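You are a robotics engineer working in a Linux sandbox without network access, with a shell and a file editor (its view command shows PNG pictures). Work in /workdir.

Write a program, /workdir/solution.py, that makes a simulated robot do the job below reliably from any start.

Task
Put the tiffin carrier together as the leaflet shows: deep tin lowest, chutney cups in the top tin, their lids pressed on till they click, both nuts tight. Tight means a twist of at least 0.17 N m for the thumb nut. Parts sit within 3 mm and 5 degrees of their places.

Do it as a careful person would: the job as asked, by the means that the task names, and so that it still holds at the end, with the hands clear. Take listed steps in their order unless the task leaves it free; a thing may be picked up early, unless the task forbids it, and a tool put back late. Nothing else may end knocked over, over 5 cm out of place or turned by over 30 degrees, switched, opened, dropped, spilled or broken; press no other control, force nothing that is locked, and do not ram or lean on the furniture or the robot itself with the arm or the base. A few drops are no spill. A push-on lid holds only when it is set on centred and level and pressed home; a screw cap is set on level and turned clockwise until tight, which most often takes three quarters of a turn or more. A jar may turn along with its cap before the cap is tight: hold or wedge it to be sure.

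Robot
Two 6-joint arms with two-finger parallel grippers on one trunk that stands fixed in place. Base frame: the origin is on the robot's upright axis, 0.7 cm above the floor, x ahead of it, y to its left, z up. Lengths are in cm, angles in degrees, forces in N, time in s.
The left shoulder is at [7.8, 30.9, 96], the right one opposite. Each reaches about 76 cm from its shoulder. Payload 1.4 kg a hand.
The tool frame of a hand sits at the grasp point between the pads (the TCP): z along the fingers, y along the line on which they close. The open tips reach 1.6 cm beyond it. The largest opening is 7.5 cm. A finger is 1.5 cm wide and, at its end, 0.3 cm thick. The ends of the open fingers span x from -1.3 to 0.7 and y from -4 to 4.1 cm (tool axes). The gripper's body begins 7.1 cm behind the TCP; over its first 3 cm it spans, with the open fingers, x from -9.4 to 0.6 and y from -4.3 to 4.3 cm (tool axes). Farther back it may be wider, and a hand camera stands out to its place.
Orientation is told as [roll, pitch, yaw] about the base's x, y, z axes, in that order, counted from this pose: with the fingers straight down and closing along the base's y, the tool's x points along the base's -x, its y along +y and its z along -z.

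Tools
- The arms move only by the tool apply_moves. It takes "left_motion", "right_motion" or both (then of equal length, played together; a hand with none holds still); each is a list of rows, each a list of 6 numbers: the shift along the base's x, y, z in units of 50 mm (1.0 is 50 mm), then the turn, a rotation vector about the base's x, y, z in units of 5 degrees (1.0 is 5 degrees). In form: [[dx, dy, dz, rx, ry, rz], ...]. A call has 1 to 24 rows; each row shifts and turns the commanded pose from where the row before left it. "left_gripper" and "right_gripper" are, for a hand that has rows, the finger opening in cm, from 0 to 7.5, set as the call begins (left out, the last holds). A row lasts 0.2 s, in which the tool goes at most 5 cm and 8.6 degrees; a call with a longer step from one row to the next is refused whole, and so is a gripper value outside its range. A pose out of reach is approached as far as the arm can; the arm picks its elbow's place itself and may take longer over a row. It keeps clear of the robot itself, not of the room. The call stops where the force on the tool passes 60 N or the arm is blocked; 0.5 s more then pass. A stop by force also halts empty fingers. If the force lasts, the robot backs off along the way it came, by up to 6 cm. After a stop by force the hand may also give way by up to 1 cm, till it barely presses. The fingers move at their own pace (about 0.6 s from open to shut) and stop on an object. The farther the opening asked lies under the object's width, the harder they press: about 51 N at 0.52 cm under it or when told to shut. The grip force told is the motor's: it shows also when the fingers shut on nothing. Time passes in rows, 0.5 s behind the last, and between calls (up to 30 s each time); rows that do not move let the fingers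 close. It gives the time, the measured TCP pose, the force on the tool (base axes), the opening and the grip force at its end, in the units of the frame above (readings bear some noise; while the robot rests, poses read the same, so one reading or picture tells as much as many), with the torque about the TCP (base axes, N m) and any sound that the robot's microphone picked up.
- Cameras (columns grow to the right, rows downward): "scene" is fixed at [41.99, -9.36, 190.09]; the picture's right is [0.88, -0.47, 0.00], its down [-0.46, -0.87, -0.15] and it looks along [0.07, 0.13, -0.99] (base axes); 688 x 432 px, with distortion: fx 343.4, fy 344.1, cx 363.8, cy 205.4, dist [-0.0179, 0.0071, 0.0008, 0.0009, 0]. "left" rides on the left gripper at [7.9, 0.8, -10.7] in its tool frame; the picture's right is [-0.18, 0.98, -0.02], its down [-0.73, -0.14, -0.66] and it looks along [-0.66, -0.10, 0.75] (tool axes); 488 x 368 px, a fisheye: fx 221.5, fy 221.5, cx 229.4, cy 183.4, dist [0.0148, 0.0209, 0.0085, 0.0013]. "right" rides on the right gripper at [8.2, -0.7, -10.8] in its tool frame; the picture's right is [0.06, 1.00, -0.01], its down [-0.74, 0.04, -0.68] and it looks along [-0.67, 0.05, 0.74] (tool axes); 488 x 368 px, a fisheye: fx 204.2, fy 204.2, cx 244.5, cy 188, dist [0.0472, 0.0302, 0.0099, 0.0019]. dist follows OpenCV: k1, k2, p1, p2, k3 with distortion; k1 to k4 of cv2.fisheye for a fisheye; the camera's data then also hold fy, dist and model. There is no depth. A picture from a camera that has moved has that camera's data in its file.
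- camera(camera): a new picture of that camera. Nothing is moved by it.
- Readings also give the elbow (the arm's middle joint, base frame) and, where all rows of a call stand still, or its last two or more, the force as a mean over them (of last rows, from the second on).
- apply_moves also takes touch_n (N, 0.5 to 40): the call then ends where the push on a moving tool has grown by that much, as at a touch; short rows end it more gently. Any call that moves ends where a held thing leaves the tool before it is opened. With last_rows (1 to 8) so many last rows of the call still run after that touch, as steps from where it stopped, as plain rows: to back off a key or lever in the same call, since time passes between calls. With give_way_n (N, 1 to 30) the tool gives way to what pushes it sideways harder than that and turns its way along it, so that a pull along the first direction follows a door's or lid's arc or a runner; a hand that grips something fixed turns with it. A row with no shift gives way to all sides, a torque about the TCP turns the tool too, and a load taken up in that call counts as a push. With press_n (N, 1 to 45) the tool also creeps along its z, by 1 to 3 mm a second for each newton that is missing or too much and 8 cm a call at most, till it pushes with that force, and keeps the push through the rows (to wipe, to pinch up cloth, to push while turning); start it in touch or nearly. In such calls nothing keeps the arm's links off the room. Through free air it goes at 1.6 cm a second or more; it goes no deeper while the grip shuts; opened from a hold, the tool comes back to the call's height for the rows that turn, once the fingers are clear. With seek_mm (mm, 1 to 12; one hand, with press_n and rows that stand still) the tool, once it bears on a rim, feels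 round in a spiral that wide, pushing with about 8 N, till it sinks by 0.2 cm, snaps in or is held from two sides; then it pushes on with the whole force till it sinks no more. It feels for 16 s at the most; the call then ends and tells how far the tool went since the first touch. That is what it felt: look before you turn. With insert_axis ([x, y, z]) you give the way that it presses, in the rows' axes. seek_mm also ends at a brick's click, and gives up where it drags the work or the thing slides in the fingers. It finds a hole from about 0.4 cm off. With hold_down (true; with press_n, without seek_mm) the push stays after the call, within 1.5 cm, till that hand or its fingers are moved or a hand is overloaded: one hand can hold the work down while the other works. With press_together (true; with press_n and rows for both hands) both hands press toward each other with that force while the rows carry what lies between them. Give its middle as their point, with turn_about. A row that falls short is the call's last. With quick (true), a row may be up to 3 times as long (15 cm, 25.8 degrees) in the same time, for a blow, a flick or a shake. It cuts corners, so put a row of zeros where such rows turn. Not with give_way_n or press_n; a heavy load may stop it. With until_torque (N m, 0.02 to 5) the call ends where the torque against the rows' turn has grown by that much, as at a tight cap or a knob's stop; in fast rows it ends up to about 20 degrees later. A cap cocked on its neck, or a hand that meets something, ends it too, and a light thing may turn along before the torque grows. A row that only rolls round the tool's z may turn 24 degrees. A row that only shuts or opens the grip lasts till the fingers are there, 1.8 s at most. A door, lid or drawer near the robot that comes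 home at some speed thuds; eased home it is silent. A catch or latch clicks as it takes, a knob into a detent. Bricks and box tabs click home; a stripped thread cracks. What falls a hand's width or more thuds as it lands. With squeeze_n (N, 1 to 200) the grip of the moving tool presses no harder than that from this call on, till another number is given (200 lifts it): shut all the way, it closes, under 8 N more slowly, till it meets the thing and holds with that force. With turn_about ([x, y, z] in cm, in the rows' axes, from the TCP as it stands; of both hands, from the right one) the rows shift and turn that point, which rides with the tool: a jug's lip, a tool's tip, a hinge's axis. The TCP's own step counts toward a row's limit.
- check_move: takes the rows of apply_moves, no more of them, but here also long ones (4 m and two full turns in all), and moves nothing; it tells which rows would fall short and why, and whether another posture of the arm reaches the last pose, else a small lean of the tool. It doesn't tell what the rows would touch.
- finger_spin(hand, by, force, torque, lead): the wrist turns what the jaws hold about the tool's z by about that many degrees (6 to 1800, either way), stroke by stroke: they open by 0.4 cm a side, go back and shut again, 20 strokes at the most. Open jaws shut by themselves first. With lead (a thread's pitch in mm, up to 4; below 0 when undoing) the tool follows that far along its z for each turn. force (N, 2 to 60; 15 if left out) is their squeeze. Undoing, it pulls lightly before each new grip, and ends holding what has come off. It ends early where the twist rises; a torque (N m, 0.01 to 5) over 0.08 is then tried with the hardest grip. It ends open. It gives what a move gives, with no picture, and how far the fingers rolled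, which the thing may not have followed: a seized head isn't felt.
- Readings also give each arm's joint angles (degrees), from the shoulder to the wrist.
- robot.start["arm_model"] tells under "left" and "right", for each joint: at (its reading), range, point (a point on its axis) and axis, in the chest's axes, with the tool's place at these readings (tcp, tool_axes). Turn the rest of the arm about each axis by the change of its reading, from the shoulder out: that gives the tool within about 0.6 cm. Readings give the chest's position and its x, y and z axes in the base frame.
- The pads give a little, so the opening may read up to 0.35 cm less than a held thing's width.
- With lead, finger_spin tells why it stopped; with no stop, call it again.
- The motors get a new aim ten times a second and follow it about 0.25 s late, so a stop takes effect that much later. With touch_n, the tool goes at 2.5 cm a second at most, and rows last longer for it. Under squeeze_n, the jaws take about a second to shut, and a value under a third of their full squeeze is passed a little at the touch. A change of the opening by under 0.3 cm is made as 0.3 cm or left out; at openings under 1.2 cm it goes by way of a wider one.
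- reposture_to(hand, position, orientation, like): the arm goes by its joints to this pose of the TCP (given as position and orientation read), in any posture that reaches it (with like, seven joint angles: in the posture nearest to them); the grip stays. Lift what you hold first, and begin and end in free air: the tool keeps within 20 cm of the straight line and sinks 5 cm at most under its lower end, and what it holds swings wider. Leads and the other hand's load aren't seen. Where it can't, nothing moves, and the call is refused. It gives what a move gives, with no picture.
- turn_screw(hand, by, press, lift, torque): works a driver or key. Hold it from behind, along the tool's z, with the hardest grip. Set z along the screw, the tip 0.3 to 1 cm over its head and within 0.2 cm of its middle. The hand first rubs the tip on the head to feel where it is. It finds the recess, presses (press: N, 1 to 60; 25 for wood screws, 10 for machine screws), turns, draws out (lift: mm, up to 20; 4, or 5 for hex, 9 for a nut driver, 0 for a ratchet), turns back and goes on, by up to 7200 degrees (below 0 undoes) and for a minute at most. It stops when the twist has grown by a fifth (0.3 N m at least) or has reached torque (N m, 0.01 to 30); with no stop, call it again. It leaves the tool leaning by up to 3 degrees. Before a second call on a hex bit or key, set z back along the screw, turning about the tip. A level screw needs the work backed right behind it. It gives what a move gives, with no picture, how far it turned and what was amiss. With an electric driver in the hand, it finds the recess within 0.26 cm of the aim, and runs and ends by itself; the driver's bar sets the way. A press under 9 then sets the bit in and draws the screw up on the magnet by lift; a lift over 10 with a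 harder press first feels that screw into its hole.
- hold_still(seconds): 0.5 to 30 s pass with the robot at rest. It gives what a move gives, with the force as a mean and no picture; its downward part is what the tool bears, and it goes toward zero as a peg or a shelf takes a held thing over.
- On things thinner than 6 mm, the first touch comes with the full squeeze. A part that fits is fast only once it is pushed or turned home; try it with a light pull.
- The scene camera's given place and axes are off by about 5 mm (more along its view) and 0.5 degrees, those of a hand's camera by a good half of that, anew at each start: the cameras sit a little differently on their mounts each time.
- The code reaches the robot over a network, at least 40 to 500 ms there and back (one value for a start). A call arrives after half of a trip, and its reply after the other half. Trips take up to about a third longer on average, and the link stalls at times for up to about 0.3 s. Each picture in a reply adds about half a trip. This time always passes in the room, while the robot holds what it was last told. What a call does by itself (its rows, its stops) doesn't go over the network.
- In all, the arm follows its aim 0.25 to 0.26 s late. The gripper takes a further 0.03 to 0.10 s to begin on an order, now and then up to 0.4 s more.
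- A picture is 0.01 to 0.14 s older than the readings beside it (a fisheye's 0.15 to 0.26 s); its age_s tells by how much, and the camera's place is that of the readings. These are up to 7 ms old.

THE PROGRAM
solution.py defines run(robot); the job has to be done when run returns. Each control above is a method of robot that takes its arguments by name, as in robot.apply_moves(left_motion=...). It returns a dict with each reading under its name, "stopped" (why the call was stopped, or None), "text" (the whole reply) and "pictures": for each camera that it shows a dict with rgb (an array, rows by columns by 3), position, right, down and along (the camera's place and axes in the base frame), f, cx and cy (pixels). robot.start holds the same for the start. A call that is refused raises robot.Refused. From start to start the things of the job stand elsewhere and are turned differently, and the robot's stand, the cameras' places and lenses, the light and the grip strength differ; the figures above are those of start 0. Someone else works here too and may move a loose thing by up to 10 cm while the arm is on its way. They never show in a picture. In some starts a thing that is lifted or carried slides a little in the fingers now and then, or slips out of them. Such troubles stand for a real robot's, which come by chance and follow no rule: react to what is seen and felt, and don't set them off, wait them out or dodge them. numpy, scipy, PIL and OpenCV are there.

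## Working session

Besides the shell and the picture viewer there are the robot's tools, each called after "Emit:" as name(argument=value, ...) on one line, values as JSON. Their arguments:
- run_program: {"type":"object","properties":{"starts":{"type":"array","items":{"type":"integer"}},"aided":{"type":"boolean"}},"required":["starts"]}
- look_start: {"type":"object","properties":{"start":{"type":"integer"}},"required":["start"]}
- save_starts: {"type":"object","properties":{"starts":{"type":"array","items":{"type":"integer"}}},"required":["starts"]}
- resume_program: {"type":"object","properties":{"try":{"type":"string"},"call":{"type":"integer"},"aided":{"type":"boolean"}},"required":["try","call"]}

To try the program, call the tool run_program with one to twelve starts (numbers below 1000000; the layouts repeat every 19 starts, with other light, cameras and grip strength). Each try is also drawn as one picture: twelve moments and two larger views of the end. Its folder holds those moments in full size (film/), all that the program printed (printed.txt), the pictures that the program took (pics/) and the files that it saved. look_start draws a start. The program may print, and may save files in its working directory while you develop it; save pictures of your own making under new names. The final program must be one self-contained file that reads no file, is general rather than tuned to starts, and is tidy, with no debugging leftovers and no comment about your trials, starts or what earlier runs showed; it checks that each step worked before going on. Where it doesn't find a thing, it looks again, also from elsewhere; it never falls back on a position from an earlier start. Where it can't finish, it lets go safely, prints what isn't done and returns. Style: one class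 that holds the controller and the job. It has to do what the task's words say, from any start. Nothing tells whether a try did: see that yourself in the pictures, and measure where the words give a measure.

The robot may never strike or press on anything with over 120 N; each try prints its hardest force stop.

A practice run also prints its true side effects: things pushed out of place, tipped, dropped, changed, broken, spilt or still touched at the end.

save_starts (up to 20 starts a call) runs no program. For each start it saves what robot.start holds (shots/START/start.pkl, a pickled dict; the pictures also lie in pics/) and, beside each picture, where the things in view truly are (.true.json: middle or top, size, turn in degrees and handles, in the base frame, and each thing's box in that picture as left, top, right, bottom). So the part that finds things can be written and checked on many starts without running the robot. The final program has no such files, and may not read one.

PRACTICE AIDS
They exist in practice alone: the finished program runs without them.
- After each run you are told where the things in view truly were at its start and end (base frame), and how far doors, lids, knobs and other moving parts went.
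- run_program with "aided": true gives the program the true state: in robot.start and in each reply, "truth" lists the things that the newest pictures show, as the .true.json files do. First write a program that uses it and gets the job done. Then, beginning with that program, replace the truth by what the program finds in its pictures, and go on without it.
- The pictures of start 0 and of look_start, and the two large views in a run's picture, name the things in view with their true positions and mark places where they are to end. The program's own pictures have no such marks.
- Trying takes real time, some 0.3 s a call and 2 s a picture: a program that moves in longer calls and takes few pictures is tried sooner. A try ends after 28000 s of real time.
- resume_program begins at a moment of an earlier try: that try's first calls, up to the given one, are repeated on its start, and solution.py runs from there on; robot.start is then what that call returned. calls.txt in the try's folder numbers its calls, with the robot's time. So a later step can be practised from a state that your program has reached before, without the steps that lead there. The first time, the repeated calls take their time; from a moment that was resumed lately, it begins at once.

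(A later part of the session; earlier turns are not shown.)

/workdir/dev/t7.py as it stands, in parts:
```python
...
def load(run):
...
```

```bash
cd /workdir; cat src/d_estimate.py src/e_motion.py
```

```text
def spreads(across, up, lean, yaw):
    """Standard deviations of a twist, from cm and degrees."""
    return np.array([across, across, up, lean * DEG, lean * DEG, yaw * DEG])


DRIFT = spreads(0.05, 0.05, 0.12, 0.1)


class Trouble(Exception):
    """A step went wrong."""


class TiffinAssembler:
    """The robot's controller, its knowledge of the table, and the job."""

    def __init__(self, robot):
        self.robot = robot
        self.mean, self.covariance = np.zeros(0), np.zeros((0, 0))
        self.size = self.unknowns([0.03])
        self.scene_error = self.unknowns(spreads(0.5, 0.8, 0.5, 0.5))
        self.left, self.right = self.arms = [self.make_arm(name, robot.start) for name in ('left', 'right')]
        self.parts = []
        self.frame = None

    def make_arm(self, name, start):
        model, chest = start['arm_model'][name], np.array(start['chest position'])
        turning = [0, 1, 3, 4, 5, 6]
        arm = Record(name=name, kind='arm', turning=turning, load=None, opening=start[name + '_width'],
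                     at=np.array(model['at'])[turning], limits=np.array(model['range'])[turning],
                     points=np.array(model['point'])[turning] + chest, axes=unit(np.array(model['axis'])[turning]),
                     tool_at=pose(model['tcp'] + chest, Rotation.from_matrix(np.transpose(model['tool_axes'])).as_matrix()),
                     joint_error=self.unknowns(ERROR_SPREADS), foot_error=self.unknowns(spreads(0.9, 0.4, 0.5, 0.5)),
                     tool_error=self.unknowns(spreads(0.1, 0.1, 0.25, 0.25)), drift=self.unknowns(DRIFT),
                     mount_error=self.unknowns(spreads(0.2, 0.25, 0.3, 0.3)))
        measure_links(arm)
        arm.angles = arm.at
        self.read_arm(arm, start)
        arm.aim = arm.reading
        arm.mount = inverse(arm.reading) @ open_view(start['pictures'][name]).given
        arm.surfaces = {}
        return arm

    def other(self, arm):
        return self.right if arm is self.left else self.left

    # ------------------------------------------------------------ the estimate

    def unknowns(self, deviations):
        known = len(self.mean)
        ids = known + np.arange(len(deviations))
        self.mean = np.pad(self.mean, (0, len(ids)))
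        self.covariance = np.pad(self.covariance, (0, len(ids)))
        self.covariance[ids, ids] = np.square(deviations)
        return ids

    @property
    def scale(self):
        return 1 + self.mean[self.size[0]]

    def true_tool(self, arm, angles, reading):
        """Where the tool truly is at these readings, and how its twist depends on the unknowns."""
        nominal, points, axes = forward(arm, angles)
        terms = error_terms(angles, nominal, points, axes)
        bent = forward(arm, angles + terms @ self.mean[arm.joint_error])[0]
        foot = pose(arm.shoulder)
        tool = (foot @ nudge(self.mean[arm.foot_error]) @ inverse(foot) @ bent @ inverse(nominal) @ reading
                @ nudge(self.mean[arm.tool_error] + self.mean[arm.drift]))
        slope = np.zeros((6, len(self.mean)))
        slope[:, arm.joint_error] = np.vstack([np.cross(points, axes).T, axes.T]) @ terms * DEG
        slope[:, arm.foot_error] = adjoint(foot)
        slope[:, arm.tool_error] = slope[:, arm.drift] = adjoint(tool)
        return tool, slope

    def locate(self, thing):
        """The pose of an arm's tool or of a part, and how its twist depends on the unknowns."""
        if thing is None:
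            return np.eye(4), np.zeros((6, len(self.mean)))
        if thing.kind == 'arm':
            return self.true_tool(thing, thing.angles, thing.reading)
        frame, slope = self.locate(thing.parent)
        frame = frame @ thing.local
        slope[:, thing.ids] = adjoint(frame)
        return frame, slope

    def where(self, thing):
        if thing is None or thing.kind == 'arm':
            return self.locate(thing)[0]
        return self.where(thing.parent) @ thing.local

    def locate_camera(self, view):
        if view.arm is None:
            frame, slope, ids = view.given, np.zeros((6, len(self.mean))), self.scene_error
        else:
            frame, slope = self.locate(view.arm)
            frame, ids = frame @ inverse(view.arm.reading) @ view.given, view.arm.mount_error
        frame = frame @ nudge(self.mean[ids])
        slope[:, ids] = adjoint(frame)
        return frame, slope

    def doubt(self, part, against=None):
        """The covariance of a part's twist, in its own axes, against another thing."""
        frame, slope = self.locate(part)
        slope = adjoint(inverse(frame)) @ (slope - self.locate(against)[1])
        return slope @ self.covariance @ slope.T

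    def add_part(self, kind, frame, deviations):
        part = Record(kind=kind, parent=None, local=frame, ids=self.unknowns(deviations), share=0.0, misses=0)
        self.parts.append(part)
        return part

    def put(self, part, parent, local, deviations):
        """Forgets what was known of a part's pose and starts from this one."""
        part.parent, part.local = parent, local
        self.covariance[part.ids] = 0
        self.covariance[:, part.ids] = 0
        self.loosen(part, deviations)

    def loosen(self, part, deviations):
        self.covariance[part.ids, part.ids] += np.square(deviations)

    def attach(self, part, parent):
        """From now on the part rides with this parent."""
        (frame, slope), (holder, holder_slope) = self.locate(part), self.locate(parent)
        change = np.eye(len(self.mean))
        change[part.ids] = adjoint(inverse(frame)) @ (slope - holder_slope)
        self.covariance = change @ self.covariance @ change.T
        part.parent, part.local = parent, inverse(holder) @ frame

    def absorb(self, slope, noise, information, evidence):
        """Takes in evidence on the quantities slope @ unknowns + noise."""
        link = self.covariance @ slope.T
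        gain = link @ np.linalg.inv(np.eye(len(slope)) + information @ (slope @ link + noise))
        self.mean = self.mean + gain @ evidence
        covariance = self.covariance - gain @ information @ link.T
        self.covariance = (covariance + covariance.T) / 2
        for part in self.parts:
            part.local = part.local @ nudge(self.mean[part.ids])
            self.mean[part.ids] = 0

    def assume(self, part, against, wanted, deviations):
        """Takes in that a part has this pose against another thing, within the deviations."""
        (frame, slope), (holder, holder_slope) = self.locate(part), self.locate(against)
        off = inverse(frame) @ holder @ wanted
        information = np.diag(1 / np.square(deviations))
        self.absorb(adjoint(inverse(frame)) @ (slope - holder_slope), 0, information,
                    information @ np.r_[off[:3, 3], turn_vector(off[:3, :3])])

    # ------------------------------------------------------------ looking

    def take_picture(self, arm=None):
        """A picture from an arm's camera or from the scene camera, with the robot's own depth in it."""
        name = arm.name if arm else 'scene'
        view = open_view(self.robot.camera(camera=name)['pictures'][name])
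        view.arm = arm
        self.mask_robot(view)
        return view

    def mask_robot(self, view):
        to_camera = inverse(self.locate_camera(view)[0])
        view.depth = np.full(view.lit.shape, np.inf)
        for arm in self.arms:
            blocks = [carry(self.where(arm), block_surface(block, 2.0)) for block in hand_blocks(arm.width, arm.mount)]
            if arm is view.arm:
                blocks = blocks[:-2]
            else:
                joints = forward(arm, arm.angles)[1]
                corners = 4.2 * np.array(list(itertools.product((1, -1), repeat=3)))
                blocks += [np.vstack([joints[a] + corners, joints[b] + corners]) for a, b in ((1, 2), (2, 3), (3, 4))]
            for block in blocks:
                points, mask = carry(to_camera, block), np.zeros(view.lit.shape, np.uint8)
                cover(view, mask, points)
                mask = cv2.dilate(mask, np.ones((5, 5))) > 0
                view.depth[mask] = np.minimum(view.depth[mask], norm(points).min())

    def fit_fingers(self, view):
        """Finds how the camera sits on the hand."""
        (tool, slope), (camera, camera_slope) = self.locate(view.arm), self.locate_camera(view)
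        frame = inverse(camera) @ tool
        slope = np.vstack([adjoint(inverse(tool)) @ (slope - camera_slope), np.zeros(len(self.mean))])
        edges = bundle(finger_outline(view.arm.width, inverse(frame)[:3, 3]))
        noise = np.diag(np.r_[spreads(0.04, 0.04, 0.1, 0.1), 0] ** 2)
        view.clear = view.lit
        found = fit(view, frame, 1.0, lambda _: edges, slope @ self.covariance @ slope.T + noise)
        if found.share > 0.45:
            self.absorb(slope, noise, found.information, found.evidence)

    def visible_edges(self, view, camera, kind, frame, others):
        """The edges of a part at this pose in the camera's axes that nothing hides."""
        eye = inverse(frame)[:3, 3] / self.scale
        edges = bundle(outline(kind, eye, np.clip(3 * norm(eye) / view.focal[0], 0.15, 0.6)))
        edges = subset(edges, lookup(view.clear, project(view, carry(frame, self.scale * edges.points))))
        keep = ~hidden(edges.points, eye, SOLIDS[kind])
        for other, place in others:
            to_other = inverse(place) @ camera
            if norm(to_other[:3, 3]) < norm(frame[:3, 3]) + 20:
                keep &= ~hidden(carry(to_other @ frame, self.scale * edges.points) / self.scale,
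                                to_other[:3, 3] / self.scale, SOLIDS[other.kind])
        return subset(edges, keep)

    def match(self, view, part):
        """Fits a part's outline in a picture, without changing the estimate."""
        (frame, slope), (camera, camera_slope) = self.locate(part), self.locate_camera(view)
        slope = np.vstack([adjoint(inverse(frame)) @ (slope - camera_slope), np.eye(len(self.mean))[self.size]])
        frame = inverse(camera) @ frame
        distance = norm(frame[:3, 3])
        noise = np.diag(np.r_[spreads(0.001 * distance, 0.001 * distance, 0.1, 0.05), 0.003] ** 2)
        view.clear = view.lit & (view.depth > distance + 2)
        others = [(other, self.where(other)) for other in self.parts if other is not part]
        found = fit(view, frame, self.scale, lambda at: self.visible_edges(view, camera, part.kind, at, others),
                    slope @ self.covariance @ slope.T + noise)
        if found:
            found.slope, found.noise = slope, noise
        return found

    def study(self, view, parts=None):
        """Improves the estimate by all that a picture shows; tells what share of each part it bore out."""
        eye = self.locate_camera(view)[0][:3, 3]
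        ranges = {id(part): norm(self.where(part)[:3, 3] - eye) / SOLIDS[part.kind][:, 3].max() for part in self.parts}
        view.fits = {}
        for part in sorted(parts or self.parts, key=lambda part: ranges[id(part)]):
            found = view.fits[id(part)] = self.match(view, part)
            if found and found.count > 20 and found.share > 0.4 and found.surprise < 30:
                self.absorb(found.slope, found.noise, found.information, found.evidence)
        return view

    def look(self, arm=None, parts=None):
        return self.study(self.take_picture(arm), parts)

    # ------------------------------------------------------------ moving

    def read_arm(self, arm, reply):
        angles = np.array(reply[arm.name + '_joint angles'])[arm.turning]
        # What the arm's error model leaves out changes as the arm moves.
        kept = math.exp(-norm(angles - arm.angles) / 40)
        self.mean[arm.drift] *= kept
        self.covariance[arm.drift] *= kept
        self.covariance[:, arm.drift] *= kept
        self.covariance[arm.drift, arm.drift] += (1 - kept ** 2) * DRIFT ** 2
        rotation = Rotation.from_euler('xyz', reply[arm.name + '_orientation'], degrees=True).as_matrix()
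        arm.angles, arm.reading = angles, pose(reply[arm.name + '_position'], rotation @ FINGERS_DOWN)
        arm.width, arm.grip = reply[arm.name + '_width'], reply[arm.name + '_grip_force']
        arm.force, arm.moment = np.array(reply[arm.name + '_ft_force']), np.array(reply[arm.name + '_moment'])

    def reading_for(self, arm, tool):
        """What the arm reads when its tool truly has this pose."""
        reading = tool
        for _ in range(2):
            reading = reading @ inverse(self.true_tool(arm, joint_angles(arm, reading)[0], reading)[0]) @ tool
        return reading

    def spare(self, arm, tool):
        """How many degrees the tightest joint has to spare at this true pose of the tool."""
        return joint_angles(arm, tool @ inverse(self.where(arm)) @ arm.reading)[1]

    def send(self, arm, aims, pace=4.5, rest=0, **options):
        """Leads the commanded pose through the aims, by at most `pace` cm a row, and rests some rows."""
        rows = []
        for aim in aims:
            step = gap(arm.aim, aim)
            count = max(1, math.ceil(max(norm(step[:3]) / pace, norm(step[3:]) / DEG / min(8, 4 * pace))))
            rows += [list(np.r_[step[:3], step[3:] / DEG] / 5 / count)] * count
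            arm.aim = aim
        rows += [[0.0] * 6] * rest
        for first in range(0, len(rows), 24):
            reply = self.robot.apply_moves(**{arm.name + '_motion': rows[first:first + 24]}, **options)
            for each in self.arms:
                self.read_arm(each, reply)
            if reply['stopped'] or 'out of reach' in reply['text']:
                arm.aim = arm.reading
                break
        return reply

    def set_fingers(self, arm, opening, **options):
        arm.opening = opening
        return self.send(arm, [], rest=1, **{arm.name + '_gripper': opening}, **options)

    def surface(self, arm, width, spacing=0.5):
        key = round(width, 1), spacing
        if key not in arm.surfaces:
            blocks = hand_blocks(key[0], arm.mount)
            arm.surfaces[key] = np.vstack([block_surface(block, spacing * (1 if k < 6 else 1.8))
                                           for k, block in enumerate(blocks)])
        return arm.surfaces[key]

    def obstacles(self, arm, ignore=()):
        """The parts and the other arm, each as tubes in its own axes with a ball around them."""
        other = self.other(arm)
        things = [(self.where(part), self.scale * SOLIDS[part.kind]) for part in self.parts
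                  if part is not arm.load and not any(part is ignored for ignored in ignore)]
        things.append((self.where(other), hand_tubes(other.width, other.mount)))
        elbow, wrist = forward(other, other.angles)[1][2:4]
        along = unit(wrist - elbow)
        forearm = pose(elbow, turn(unit(np.cross(UP, along)) * math.acos(along[2])))
        things.append((forearm, np.array([(0, 0, 0, 5.0, -4, other.lower)])))
        return [obstacle(frame, tubes) for frame, tubes in things]

    def clearance(self, points, obstacles, enough=3.0):
        """How far the points keep from the obstacles, as far as that is less than enough."""
        low, high = points.min(0), points.max(0)
        for to_part, tubes, centre, radius in obstacles:
            if norm(centre - centre.clip(low, high)) < radius + enough:
                near = points[norm(points - centre) < radius + enough]
                if len(near):
                    enough = min(enough, distance_to(carry(to_part, near), tubes).min())
        return enough

    def body(self, arm, spacing=0.5):
        """Points on the hand and on what it holds, in the tool's axes."""
        points = self.surface(arm, max(arm.width, arm.opening), spacing)
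        if arm.load:
            points = np.vstack([points, carry(arm.load.local, self.scale * skin(arm.load.kind))])
        return points

    def within_reach(self, arm, tool):
        """The pose, drawn in toward the shoulder as far as the arm needs."""
        for _ in range(40):
            if self.spare(arm, tool) > 1:
                return tool
            tool = shifted(tool, 0.5 * unit((arm.foot - tool[:3, 3]) * [1, 1, 0]))
        return None

    def route(self, arm, target, height):
        """Poses that rise to a height, swing over by the joints and sink to the target."""
        start = self.where(arm)
        legs = [[self.within_reach(arm, shifted(end, rise * UP))
                 for rise in np.linspace(0, max(0, height - end[2, 3]), 2 + int(max(0, height - end[2, 3]) / 2.5))]
                for end in (start, target)]
        legs[0][0] = start
        if any(step is None for step in legs[0] + legs[1]):
            return None
        first, last = legs[0][-1], legs[1][-1]
        to_reading = inverse(start) @ arm.reading
        ends = [joint_angles(arm, end @ to_reading)[0] for end in (first, last)]
        swing = []
        count = 2 + int(max(norm(gap(first, last)[:3]) / 3, np.abs(ends[1] - ends[0]).max() / 6))
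        for share in np.linspace(0, 1, count)[1:-1]:
            step = forward(arm, ends[0] + share * (ends[1] - ends[0]))[0] @ inverse(to_reading)
            step[2, 3] = first[2, 3] + share * (last[2, 3] - first[2, 3])
            swing.append(self.within_reach(arm, step))
        if any(step is None for step in swing):
            return None
        return legs[0][1:] + swing + legs[1][::-1]

    def travel(self, arm, target, margin=2.0):
        """Moves the hand and its load to the target on the lowest path that keeps clear of everything."""
        obstacles, points, start = self.obstacles(arm), self.body(arm, 0.8), self.where(arm)
        margin = min([margin] + [0.7 * self.clearance(carry(end, points), obstacles) for end in (start, target)])
        for height in np.arange(min(start[2, 3], target[2, 3]), self.where(self.frame)[2, 3] + 34, 2.0):
            path = self.route(arm, target, height)
            if path and all(self.clearance(carry(step, points), obstacles, margin) >= margin for step in path):
                path = [step for step, before in zip(path, [start] + path) if norm(gap(before, step)) > 1e-3]
                return self.send(arm, [self.reading_for(arm, step) for step in path], rest=1)
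        raise Trouble(f'the {arm.name} arm finds no free path')

    def settle(self, arm, target, within=0.08, upright=0.2, tries=8):
        """Works the tool onto a pose against the joints' friction; tells whether it got there."""
        wanted = self.reading_for(arm, target)
        for _ in range(tries):
            off = gap(arm.reading, wanted)
            if norm(off[:2]) < within and abs(off[2]) < upright and norm(off[3:]) < (0.2 + 5 * within) * DEG:
                return True
            self.send(arm, [advanced(arm.aim, 0.45 * off)])
        return False

    def shift(self, arm, target, pace=1.0, **options):
        """Moves straight to a pose nearby, keeping the command's present lead on the tool."""
        return self.send(arm, [advanced(arm.aim, gap(arm.reading, self.reading_for(arm, target)))], pace, **options)

    def glide(self, arm, target, pace=1.0, **options):
        """Moves straight to a pose nearby."""
        return self.send(arm, [self.reading_for(arm, target)], pace, **options)

    def park(self, arm):
        self.travel(arm, hand_pose([22, -50 * arm.mirror, 100], -40 * arm.mirror, 0))

    def watch(self, arm, spots, avoid=()):
        """Brings a free hand's camera close to the spots, clear of the other hand at the poses to avoid."""
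        other, middle = self.other(arm), np.mean(spots, 0)
        obstacles = self.obstacles(arm) + [obstacle(tool, hand_tubes(3, other.mount)) for tool in avoid]
        points, own = self.body(arm, 1.2), hand_tubes(arm.width, arm.mount)[:-2]
        radial, options = bearing(middle - arm.foot), []
        for around, aside, tilt, dip, distance in itertools.product(
                (-45, -20, 0, 20, 45), (-35, 0, 35), (0, 15, 30, 45), (25, 40, 55), (16, 19, 22, 26, 30, 35)):
            tool = hand_pose([0, 0, 0], radial + around + aside, tilt)
            eye = middle + distance * (math.sin(dip * DEG) * UP - math.cos(dip * DEG) * heading(radial + around))
            tool = shifted(tool, eye - carry(tool, arm.mount[:3, 3]))
            sights = unit(carry(inverse(tool @ arm.mount), spots))
            if sights[:, 2].min() > 0.5 and sights[:, 1].min() > -0.6:
                options.append((distance + 0.05 * abs(around) + 0.03 * abs(aside) + 0.1 * abs(dip - 40), eye, tool))
        best = None
        for cost, eye, tool in sorted(options, key=lambda option: option[0]):
            if best and cost > best[0]:
                break
            if self.spare(arm, tool) > 5 and self.clearance(carry(tool, points), obstacles) >= 3:
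                unseen = hidden(carry(inverse(tool), spots), arm.mount[:3, 3], own)
                for to_tool, tubes, _, _ in obstacles[-len(avoid):] if avoid else ():
                    unseen |= hidden(carry(to_tool, spots), carry(to_tool, eye), tubes)
                cost += 25 * unseen.mean()
                if best is None or cost < best[0]:
                    best = cost, tool
        if best is None:
            raise Trouble(f'the {arm.name} hand finds no place to look from')
        self.travel(arm, best[1])
```

```bash
cd /workdir; cat src/f_grasp.py dev/tail.py dev/x6.py dev/build.sh
```

```text
    # ------------------------------------------------------------ grasping

    def grasps(self, kind):
        """The ways to hold a part: the tool's pose in the part's axes, and the opening to come with."""
        scale, top = self.scale, self.scale * HEIGHT[kind]

        def grasp(tip, azimuth, tilt, opening, lean=0.0, cost=0.0):
            tool = hand_pose(tip, azimuth, tilt, lean) @ pose(-FINGERTIP)
            return Record(tool=tool, opening=opening, cost=cost + (tilt / 40) ** 2 + (lean / 30) ** 2)

        tilts = (0, 10, 18, 25, 31, 37, 43, 49, 55)
        if kind.endswith('tin'):
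            return [grasp(5.72 * scale * heading(around) + (top - 1.7) * UP - (0.5 - tilt / 70) * heading(around + side),
                          around + side, tilt, 2.0)
                    for around in range(0, 360, 10) if abs(wrapped(around, 180)) > 25
                    for side in (90, -90) for tilt in tilts]
        if kind == 'handle':
            return [grasp([0, 0, (HANDLE.bar_level - 1.2) * scale] + 1.2 * math.tan(lean * DEG) * heading(azimuth + 90),
                          azimuth, tilt, 4.0, lean)
                    for azimuth in (0, 180) for tilt in (-15,) + tilts[:-1] for lean in range(-40, 41, 10)]
        depth, opening = {'tiffin lid': (1.3, 4.0), 'cup': (1.0, 5.6), 'cup lid': (0.72, 6.0), 'nut': (1.0, 4.2)}[kind]
        return [grasp((top - depth) * UP, azimuth, tilt, opening) for azimuth in range(0, 360, 15) for tilt in tilts]

    def ease(self, arm, tool, opening, obstacles, rise):
        """What it costs to bring the hand to a pose from `rise` above it; infinite if it cannot be done."""
        spare = min(self.spare(arm, tool), self.spare(arm, shifted(tool, rise * UP)))
        if spare < 3:
            return math.inf
        room = self.clearance(carry(tool, self.surface(arm, opening)), obstacles, 1.5)
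        return math.inf if room < 0.3 else 4 / spare + 0.8 / room

    def choose_grasp(self, part, goals, rise):
        """The best arm, grasp and goal to take a part straight to one of the goals, or None."""
        place, best = self.where(part), None
        for arm in self.arms:
            obstacles = self.obstacles(arm, [part])[:-2]
            known = {}

            def ease(tool, opening, rise):
                key = (rise, *np.round(tool[:3].ravel(), 2))
                if key not in known:
                    known[key] = self.ease(arm, tool, opening, obstacles, rise)
                return known[key]

            for grasp in sorted(self.grasps(part.kind), key=lambda grasp: grasp.cost):
                if best and grasp.cost + 1.1 > best.cost:
                    break
                if self.spare(arm, place @ grasp.tool) < 3:
                    continue
                for goal in goals:
                    cost = grasp.cost + ease(goal @ grasp.tool, grasp.opening - 0.7, rise)
                    if cost < math.inf:
                        cost += ease(place @ grasp.tool, grasp.opening, 5)
                    if cost < (best.cost if best else math.inf):
                        best = Record(arm=arm, grasp=grasp, goal=goal, cost=cost)
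        return best



# ================================================================= development only
import pickle, time, os, traceback
np.set_printoptions(precision=2, suppress=True, linewidth=170)
KIND = {'tiffin frame': 'frame', 'deep tiffin tin': 'deep tin', 'shallow tiffin tin': 'shallow tin', 'top tiffin tin': 'top tin',
        'tiffin lid': 'tiffin lid', 'tiffin handle': 'handle', 'chutney cup': 'cup', 'cup lid': 'cup lid', 'thumb nut': 'nut'}


class Proxy:
    def __init__(s, robot):
        s._r = robot; s.start = robot.start; s.Refused = getattr(robot, 'Refused', Exception); s.log = [('start', {}, robot.start)]; s.truth = robot.start.get('truth')

    def __getattr__(s, name):
        def call(**kw):
            rep = getattr(s._r, name)(**kw)
            s.log.append((name, kw, rep))
            if 'truth' in rep: s.truth = rep['truth']
            return rep
        return call


def overlay(self, view, sc=2):
    im = cv2.resize(view.rgb, None, fx=sc, fy=sc, interpolation=cv2.INTER_CUBIC)
    for k, f in getattr(view, 'fits', {}).items():
        if not f: continue
        for p, a in zip(f.pixels, f.agreement):
            c = tuple(np.round((p + .5) * sc - .5).astype(int).tolist())
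            cv2.circle(im, c, 1, (0, 0, 255) if a > .4 else (255, 0, 0), -1)
        c = np.round(f.pixels.mean(0) * sc).astype(int).tolist()
        cv2.putText(im, '%.2f/%d' % (f.share, f.surprise), tuple(c), 0, .45, (255, 0, 255), 1)
    e = cv2.morphologyEx(np.isfinite(view.depth).astype(np.uint8), cv2.MORPH_GRADIENT, np.ones((2, 2)))
    im[cv2.resize(e, None, fx=sc, fy=sc, interpolation=cv2.INTER_NEAREST) > 0] = (255, 255, 0)
    return im


class Dev(TiffinAssembler):
    save_overlays = True

    def say(self, *a):
        print('[%d]' % (len(self.robot.log) - 1), *a)

    def study(self, view, *a, **k):
        r = TiffinAssembler.study(self, view, *a, **k)
        if self.save_overlays:
            cv2.imwrite('ov_%04d.jpg' % (len(self.robot.log) - 1), overlay(self, view)[..., ::-1], [1, 88])
        return r

    def send(self, arm, *a, **k):
        reply = TiffinAssembler.send(self, arm, *a, **k)
        odd = [l for l in reply['text'].split('\n') if not l.startswith(('left', 'right', 'chest', 'time_s', 'truth'))]
        if odd or reply['stopped']: self.say('  !!', reply['stopped'], ' | '.join(odd)[:300])
        return reply

    def from_truth(self):
        for t in self.robot.truth:
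            if t['name'] not in KIND: continue
            k = KIND[t['name']]
            z = t['centre'][2] - HEIGHT[k] / 2
            small = k in ('cup', 'cup lid', 'nut')
            p = self.add_part(k, level([*t['centre'][:2], z], t['yaw']), spreads(.3, .3, 5 if small or t['tilt'] else .15 if k == 'frame' else 1, 0 if small else 2))
            if k == 'frame': self.frame = p

    def find(self, kind):
        return [p for p in self.parts if p.kind == kind]

    def report(self, parts=None):
        for p in parts or self.parts:
            T = self.where(p); c = carry(T, [0, 0, HEIGHT[p.kind] * self.scale / 2])
            ts = [t for t in self.robot.truth if KIND.get(t['name']) == p.kind]
            if not ts: continue
            t = min(ts, key=lambda t: norm(c - t['centre']))
            self.say('%-11s' % p.kind, 'true', t['centre'], t['yaw'], t['tilt'], 'err', c - t['centre'], 'yaw %.1f tilt %.1f' % (wrapped(bearing(T[:3, 0]) - t['yaw'], 180), slant(T)))


def run(robot):
    r = Proxy(robot); d = Dev(r)
    try:
        d.from_truth(); L, R = d.arms
        for a in d.arms: v = d.take_picture(a); d.fit_fingers(v); d.study(v)
        d.look()
        for a in d.arms:
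            d.watch(a, [carry(d.where(d.frame), [x, 0, z]) for x in (7, -7) for z in (0, 16)]); d.look(a); d.park(a)
        z = .9
        for kind in ('deep tin', 'shallow tin', 'top tin', 'tiffin lid'):
            part = d.find(kind)[0]; s = d.scale
            locs = [level([0, 0, z * s], y) for y in (0, 180)]
            t = time.time()
            plan = d.choose_grasp(part, [d.where(d.frame) @ l for l in locs], 17.5 - z)
            d.say(kind, 'plan', time.time() - t, plan and (plan.arm.name, plan.cost, plan.grasp.tool[:3, 3], slant(plan.grasp.tool)))
            a = plan.arm; o = d.other(a); g = plan.grasp
            loc = inverse(d.where(d.frame)) @ plan.goal
            d.park(o)
            d.set_fingers(a, g.opening)
            d.travel(a, shifted(d.where(part) @ g.tool, 6 * UP)); d.look(a)
            d.glide(a, shifted(d.where(part) @ g.tool, 2.5 * UP)); d.look(a)
            d.settle(a, shifted(d.where(part) @ g.tool, 2.5 * UP), .15, .5)
            d.shift(a, d.where(part) @ g.tool); d.settle(a, d.where(part) @ g.tool, .1, .15)
            d.set_fingers(a, 0); d.say('width', a.width, a.grip)
            d.attach(part, a); a.load = part; d.loosen(part, spreads(.2, .15, 2, 3)); before = part.local
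            d.glide(a, shifted(d.where(a), 3 * UP), rest=1); d.look(a)
            e = gap(before, part.local); d.say('in hand moved', e[:3], e[3:] / DEG, a.width); d.report([part])
            lug = (HEIGHT[kind] - TIN.lug_drop if kind != 'tiffin lid' else LID.lug_top) * s
            at = lambda h: d.where(d.frame) @ pose([0, 0, 16 * d.scale + h - lug - loc[2, 3]]) @ loc @ inverse(part.local)
            d.travel(a, at(lug + 1.5))
            d.watch(o, [carry(d.where(d.frame), [x * s, 0, 16 * s]) for x in (SPAN, -SPAN)], [at(.5), at(-8)])
            d.look(a); d.look(o)
            d.settle(a, at(lug + 1.5), .15, .5)
            d.shift(a, at(.9)); d.look(a); d.look(o)
            ok = d.settle(a, at(.7), .06, .3)
            d.look(a); d.look(o)
            rel = lambda: np.r_[[carry(inverse(d.where(d.frame)) @ d.where(part), [x * s, 0, lug]) for x in (SPAN, -SPAN)]].ravel()
            d.say('settled', ok, rel(), 'sd', np.sqrt(np.diag(d.doubt(part, d.frame))) * [1, 1, 1, 57, 57, 57]); d.report([part, d.frame])
            d.settle(a, at(.7), .06, .3)
            for h in (.2, -.3, -.8, -1.3)[:3 if kind == 'tiffin lid' else 4]:
                d.send(a, [shifted(a.aim, -.5 * UP)], .25); d.say(h, rel(), 'lag', gap(a.aim, a.reading)[:3], a.force)
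            d.loosen(part, spreads(.1, .2, 2, 1)); d.loosen(d.frame, spreads(.1, .01, .2, .5))
            d.look(o); d.look(a); d.say('after', rel()); d.report([part, d.frame])
            if max(rel()[[2, 5]]) > 16 * s - .3: raise Trouble('not threaded')
            goal = d.where(d.frame) @ loc @ inverse(part.local)
            d.glide(a, shifted(goal, .8 * UP), .7)
            for k in range(4):
                d.send(a, [shifted(a.aim, -.5 * UP)], .25); d.say('z', (inverse(d.where(d.frame)) @ d.where(part))[:3, 3], 'lag', gap(a.aim, a.reading)[:3], a.force)
            d.glide(a, d.where(a))
            d.set_fingers(a, g.opening - .5); a.load = None; d.attach(part, d.frame)
            d.loosen(part, spreads(.15, .4, 2, 1)); d.loosen(d.frame, spreads(.2, .01, .1, 1))
            d.glide(a, shifted(d.where(a), 4 * UP), rest=1); d.look(o); d.look(a); d.report([part, d.frame])
            d.say('seated at', part.local[:3, 3] / d.scale, slant(part.local))
            z = part.local[2, 3] / d.scale + HEIGHT[kind] - .6
    except Exception:
        traceback.print_exc()
    pickle.dump(r.log, open('log.pkl', 'wb'))
#!/bin/bash
# usage: build.sh [experiment file]  -> solution.py ; lib.py is always the dev library
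cd /workdir
cat src/[a-y]_*.py dev/tail.py > dev/lib.py
if [ -n "$1" ]; then cat dev/lib.py "$1" > solution.py; else cat src/[a-z]_*.py > solution.py; fi
```

View /workdir/start0/pics/000_scene.png

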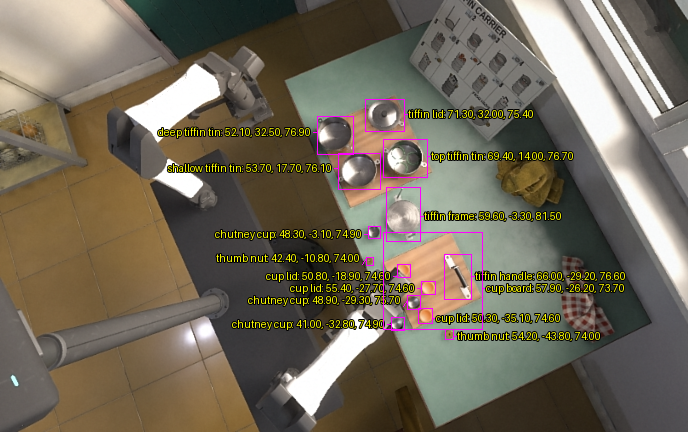

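```bash
cd /workdir; cat runs/008_start2/printed.txt | cut -c1-220 | head -60; ls runs/008_start2 | head -80; cat dev/t13.py dev/mont.py
```

```text
[9] deep tin plan 0.45067548751831055 ('left', np.float64(1.9289272769819827), array([-2.47,  5.48,  5.64]), 149.00000000000003)
[17] width 0.28 59.2
[19] in hand moved [ 0.07 -0.2  -0.12] [-2.65 -0.2  -2.81] 0.28
[19] deep tin    true [44.0, 33.8, 79.7] 138.0 2 err [-0.11  0.01  0.02] yaw 4.3 tilt 1.9
[43] settled False [-7.6   0.05 17.12  6.93  0.19 16.94] sd [0.09 0.07 0.09 0.25 0.22 0.24]
[43] deep tin    true [48.8, -4.6, 89.0] 68.0 19 err [-0.17  1.01 -0.24] yaw 6.8 tilt 0.8
[43] frame       true [50.2, -3.9, 82.8] -115.0 8 err [-1.79 -0.01 -0.64] yaw 9.3 tilt 0.2
[50] 0.2 [-7.03  0.28 17.35  7.5   0.26 17.51] lag [ 0.11  1.17 -0.98] [-2.5  3.8 -1.5]
[51] -0.3 [-6.94  0.46 17.03  7.59  0.39 17.25] lag [ 0.23  1.05 -0.81] [ 3.5  0.5 -0.9]
[52] -0.8 [-6.93  0.46 16.64  7.6   0.39 16.89] lag [ 0.23  1.04 -0.69] [ 1.5 -0.6 -0.2]
[53] -1.3 [-6.95  0.37 16.11  7.58  0.29 16.35] lag [ 0.14  1.09 -0.71] [1.6 0.1 0.2]
[55] after [-6.93  0.4  16.09  7.6   0.33 16.33]
[55] deep tin    true [48.9, -5.4, 88.3] 66.0 22 err [-0.18  1.02 -0.37] yaw 8.0 tilt 1.4
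[55] frame       true [51.0, -4.8, 83.0] -120.0 12 err [-2.59  0.9  -0.84] yaw 14.3 tilt 0.2
[57] z [-1.44 -0.56  2.16] lag [-0.04  1.19  0.99] [-0.6  3.1  4.9]
[58] z [-1.4  -0.57  2.16] lag [-0.06  1.17  1.49] [-2.   3.3  7.9]
[59] z [-1.41 -0.55  2.14] lag [-0.05  1.16  1.96] [-2.7  4.6  8.9]
[60] z [-1.38 -0.55  2.08] lag [-0.05  1.13  2.4 ] [-3.   3.7 11.9]
[65] deep tin    true [48.5, -3.8, 78.0] 64.0 6 err [0.07 1.7  0.95] yaw 12.5 tilt 2.3
[65] frame       true [50.0, -3.5, 82.1] -116.0 0 err [-1.38  0.11  0.09] yaw 11.2 tilt 0.3
[65] seated at [-1.29 -0.42  2.1 ] 2.3970943978274653
[65] shallow tin plan 0.694871187210083 ('left', np.float64(1.8542305602994769), array([ 2.53, -5.43,  3.85]), 155.0)
[76] width 0.24 58.7
[78] in hand moved [ 0.02 -0.18 -0.03] [-0.62  0.36  0.31] 0.24
[78] shallow tin true [43.0, 12.7, 78.8] -38.0 2 err [ 0.06 -0.05  0.08] yaw 0.5 tilt 2.1
[97] settled True [ 7.29 -0.07 17.56 -7.23 -0.04 17.55] sd [0.04 0.06 0.06 0.2  0.17 0.22]
[97] shallow tin true [48.7, -3.3, 90.0] -105.0 1 err [-0.01  0.16  0.19] yaw -0.2 tilt 0.6
[97] frame       true [50.0, -3.5, 82.1] -116.0 0 err [-1.29  0.32  0.07] yaw 11.0 tilt 0.5
[99] 0.2 [ 7.27 -0.01 17.03 -7.24 -0.04 16.97] lag [-0.38  0.09 -0.65] [ 2.2 -2.2 -0.4]
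[100] -0.3 [ 7.38  0.33 17.02 -7.13  0.31 16.88] lag [-0.09 -0.1  -0.28] [ 3.9 -3.8 -0.3]
[101] -0.8 [ 7.45  0.39 16.92 -7.06  0.37 16.71] lag [-0.05 -0.19  0.04] [ 0.7 -1.2  1.1]
[102] -1.3 [ 7.44  0.53 16.81 -7.07  0.5  16.55] lag [ 0.08 -0.22  0.36] [-4.   2.3  1.1]
[104] after [ 7.67  0.4  17.12 -6.83  0.56 16.6 ]
[104] shallow tin true [49.3, -3.8, 89.3] -106.0 4 err [-0.1   0.15  0.19] yaw 0.2 tilt 3.8
[104] frame       true [50.0, -3.5, 82.1] -116.0 0 err [-1.25  0.38  0.05] yaw 10.9 tilt 0.6
Traceback (most recent call last):
  File "solution.py", line 1113, in run
    if max(rel()[[2, 5]]) > 16 * s - .3: raise Trouble('not threaded')
                                         ^^^^^^^^^^^^^^^^^^^^^^^^^^^^^
<run_path>.Trouble: not threaded
calls.txt
film
film.png
log.pkl
ov_0001.jpg
ov_0002.jpg
ov_0003.jpg
ov_0005.jpg
ov_0008.jpg
ov_0013.jpg
ov_0015.jpg
ov_0019.jpg
ov_0023.jpg
ov_0024.jpg
ov_0032.jpg
ov_0033.jpg
ov_0042.jpg
ov_0043.jpg
ov_0054.jpg
ov_0055.jpg
ov_0064.jpg
ov_0065.jpg
ov_0070.jpg
ov_0072.jpg
ov_0078.jpg
ov_0081.jpg
ov_0082.jpg
ov_0088.jpg
ov_0089.jpg
ov_0096.jpg
ov_0097.jpg
ov_0103.jpg
ov_0104.jpg
pics
printed.txt
solution.py
from lib import *
import sys
class Replay:
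    def __init__(s,run):
        s.L=pickle.load(open(f'/workdir/runs/{run}/log.pkl','rb')); s.start=s.L[0][2]; s.truth=s.start.get('truth'); s.log=[0]
def replay(run,hook=None):
    r=Replay(run); d=Dev(r); d.save_overlays=False; d.from_truth(); views=[]
    for i,(n,kw,rep) in enumerate(r.L):
        r.log=[0]*(i+1)
        if 'left_position' in rep:
            for a in d.arms: d.read_arm(a,rep)
        for c,p in rep.get('pictures',{}).items():
            v=open_view(p); v.arm={'left':d.left,'right':d.right}.get(c); v.i=i
            if v.arm and v.arm.width>7: d.fit_fingers(v)
            d.mask_robot(v); d.study(v); views.append(v)
            if hook: hook(d,v)
    return d,views
if __name__=='__main__':
    t=time.time()
    d,V=replay(sys.argv[1])
    print(time.time()-t,len(V),d.scale,d.robot.truth[0]['size']); d.report()
    for v in V[:14]: print(v.i,[(round(float(f.share),2),int(f.surprise)) for f in v.fits.values() if f])
    for a in d.arms: print(d.mean[a.joint_error][:6],d.mean[a.mount_error],d.mean[a.tool_error])
    ims=[overlay(d,V[int(k)]) for k in sys.argv[2:]]
    import vis0; vis0.save('../v/a.png',[i[:560] for i in ims],2)
import sys
from PIL import Image
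def mont(files, out, cols=2, scale=1.5, crop=None):
    ims=[Image.open(f).convert('RGB') for f in files]
    if crop: ims=[i.crop(crop) for i in ims]
    ims=[i.resize((int(i.width*scale),int(i.height*scale)),Image.BICUBIC) for i in ims]
    w=max(i.width for i in ims);h=max(i.height for i in ims)
    W=Image.new('RGB',(w*cols,h*((len(ims)+cols-1)//cols)))
    for k,i in enumerate(ims): W.paste(i,(w*(k%cols),h*(k//cols)))
    W.save(out)
if __name__=='__main__':
    out,cols,scale=sys.argv[1],int(sys.argv[2]),float(sys.argv[3])
    a=sys.argv[4:];crop=None
    if ',' in a[0]: crop=tuple(map(int,a[0].split(',')));a=a[1:]
    mont(a,out,cols,scale,crop)
```

```bash
cd /workdir; python3 dev/mont.py v/a.png 2 0.8 runs/008_start2/ov_0023.jpg runs/008_start2/ov_0024.jpg runs/008_start2/ov_0032.jpg runs/008_start2/ov_0033.jpg; sed -n 19,45p runs/008_start2/calls.txt | cut -c1-200
```

```text
19 29.7 s camera
20 34.0 s apply_moves
21 40.1 s apply_moves
22 41.7 s apply_moves
23 41.8 s camera
24 42.0 s camera
25 43.2 s apply_moves
26 44.0 s apply_moves
27 44.8 s apply_moves
28 45.6 s apply_moves
29 46.4 s apply_moves
30 47.2 s apply_moves
31 49.0 s apply_moves
32 49.0 s camera
33 49.4 s camera
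34 50.4 s apply_moves
35 51.3 s apply_moves
36 52.1 s apply_moves
37 52.8 s apply_moves
38 53.6 s apply_moves
39 54.4 s apply_moves
40 55.2 s apply_moves
41 56.0 s apply_moves
42 56.0 s camera
43 56.3 s camera
44 57.4 s apply_moves
45 58.1 s apply_moves
```

View /workdir/v/a.png

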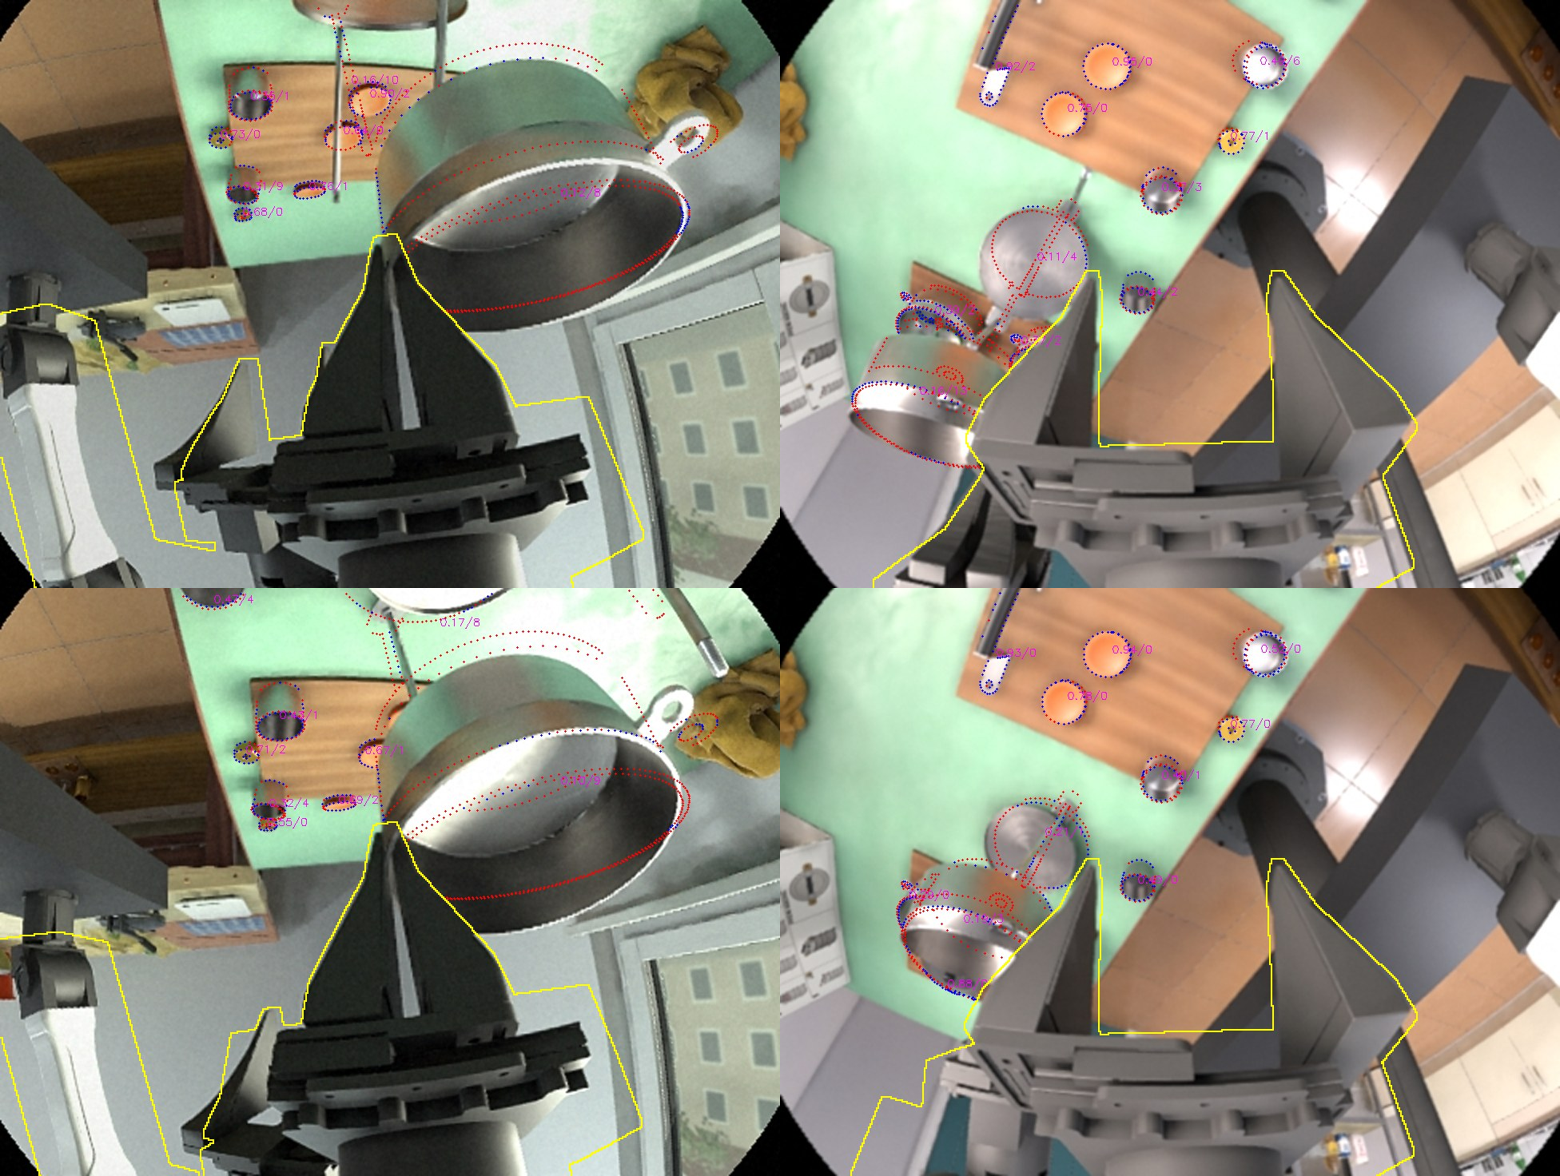

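```bash
cd /workdir/dev; cat > /tmp/q.py <<'E'
import pickle,numpy as np
np.set_printoptions(precision=2,suppress=True,linewidth=170)
L=pickle.load(open('/workdir/runs/008_start2/log.pkl','rb'))
p=np.array(L[18][2]['left_position'])
print(p)
for i in (20,21,22):
    n,kw,rep=L[i]
    for k in kw:
        if 'motion' in k:
            r=np.array(kw[k]); print(i,k); 
            if 'left' in k: print(np.c_[p+np.cumsum(r[:,:3],0)*5, r[:,3:]*5]); p=p+r[:,:3].sum(0)*5
    print(rep['text'][:400].replace('\n',' | '))
for i in (19,23):
    print([(t['name'],t['centre'],t['yaw'],t['tilt']) for t in L[i][2]['truth'] if 'frame' in t['name'] or 'deep' in t['name']])
E
python3 /tmp/q.py
```

```text
[42.51 28.01 81.76]
20 left_motion
[[41.76 28.02 83.41 -0.03  1.64  0.12]
 [41.77 28.02 85.81 -0.    0.01  0.  ]
 [41.78 28.03 88.21 -0.    0.01  0.  ]
 [41.79 28.03 90.61 -0.    0.01  0.  ]
 [41.8  28.03 93.01 -0.    0.01  0.  ]
 [43.22 25.6  93.31 -0.24  0.08 -6.22]
 [44.4  22.99 93.62 -0.25  0.04 -6.22]
 [45.34 20.22 93.94 -0.28  0.01 -6.21]
 [46.01 17.34 94.25 -0.31 -0.02 -6.19]
 [46.4  14.35 94.57 -0.35 -0.04 -6.18]
 [46.49 11.3  94.89 -0.39 -0.06 -6.17]
 [46.27  8.21 95.21 -0.43 -0.07 -6.15]
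 [45.74  5.12 95.53 -0.48 -0.08 -6.14]
 [44.9   2.06 95.86 -0.53 -0.08 -6.12]
 [43.74 -0.93 96.19 -0.58 -0.08 -6.1 ]
 [42.28 -3.82 96.52 -0.63 -0.07 -6.08]
 [42.28 -3.82 96.52  0.    0.    0.  ]]
time_s: 34.0 | left_position: [44.88, -4.03, 99.8] | left_orientation: [1.5, -32.8, -79.9] | left_ft_force: [-1.0, 3.1, 2.8] | left_moment: [-0.12, -0.23, 0.05] | left_width: 0.26 | left_grip_force: 59.4 | left_joint angles: [37.6, 42.7, 0.0, 44.1, 66.7, 69.8, -37.0] | left_elbow: [21.8, 17.91, 115.41] | right_position: [22.35, -49.39, 99.55] | right_orientation: [-1.7, 4.0, -40.1] | right_ft_force: [0.6, -0.2, -0.5] | r
21 right_motion
time_s: 40.1 | left_position: [44.69, -4.03, 99.79] | left_orientation: [0.9, -32.9, -79.8] | left_ft_force: [-0.1, 3.0, 2.5] | left_moment: [-0.15, -0.2, 0.05] | left_width: 0.24 | left_grip_force: 59.5 | left_joint angles: [37.6, 42.7, 0.0, 44.1, 67.0, 69.4, -37.0] | left_elbow: [21.8, 17.91, 115.41] | right_position: [37.91, -28.57, 101.35] | right_orientation: [2.7, 1.4, 89.6] | right_ft_force: [2.4, 0.3, 1.2] | righ
22 right_motion
time_s: 41.7 | left_position: [44.68, -4.03, 99.79] | left_orientation: [0.9, -32.9, -79.7] | left_ft_force: [-1.3, 1.1, 2.3] | left_moment: [-0.13, -0.21, 0.07] | left_width: 0.24 | left_grip_force: 59.1 | left_joint angles: [37.6, 42.7, 0.0, 44.1, 67.0, 69.4, -37.0] | left_elbow: [21.8, 17.91, 115.41] | right_position: [38.17, -23.1, 101.47] | right_orientation: [2.8, 1.4, 111.3] | right_ft_force: [-0.5, -1.7, 0.1] | r
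[('tiffin frame', [48.5, -3.9, 82.1], -106.0, 0), ('deep tiffin tin', [44.0, 33.8, 79.7], 138.0, 2)]
[('tiffin frame', [47.4, -10.8, 85.5], -109.0, 38), ('deep tiffin tin', [50.5, -4.6, 98.4], 69.0, 15)]
```

View /workdir/runs/008_start2/film.png

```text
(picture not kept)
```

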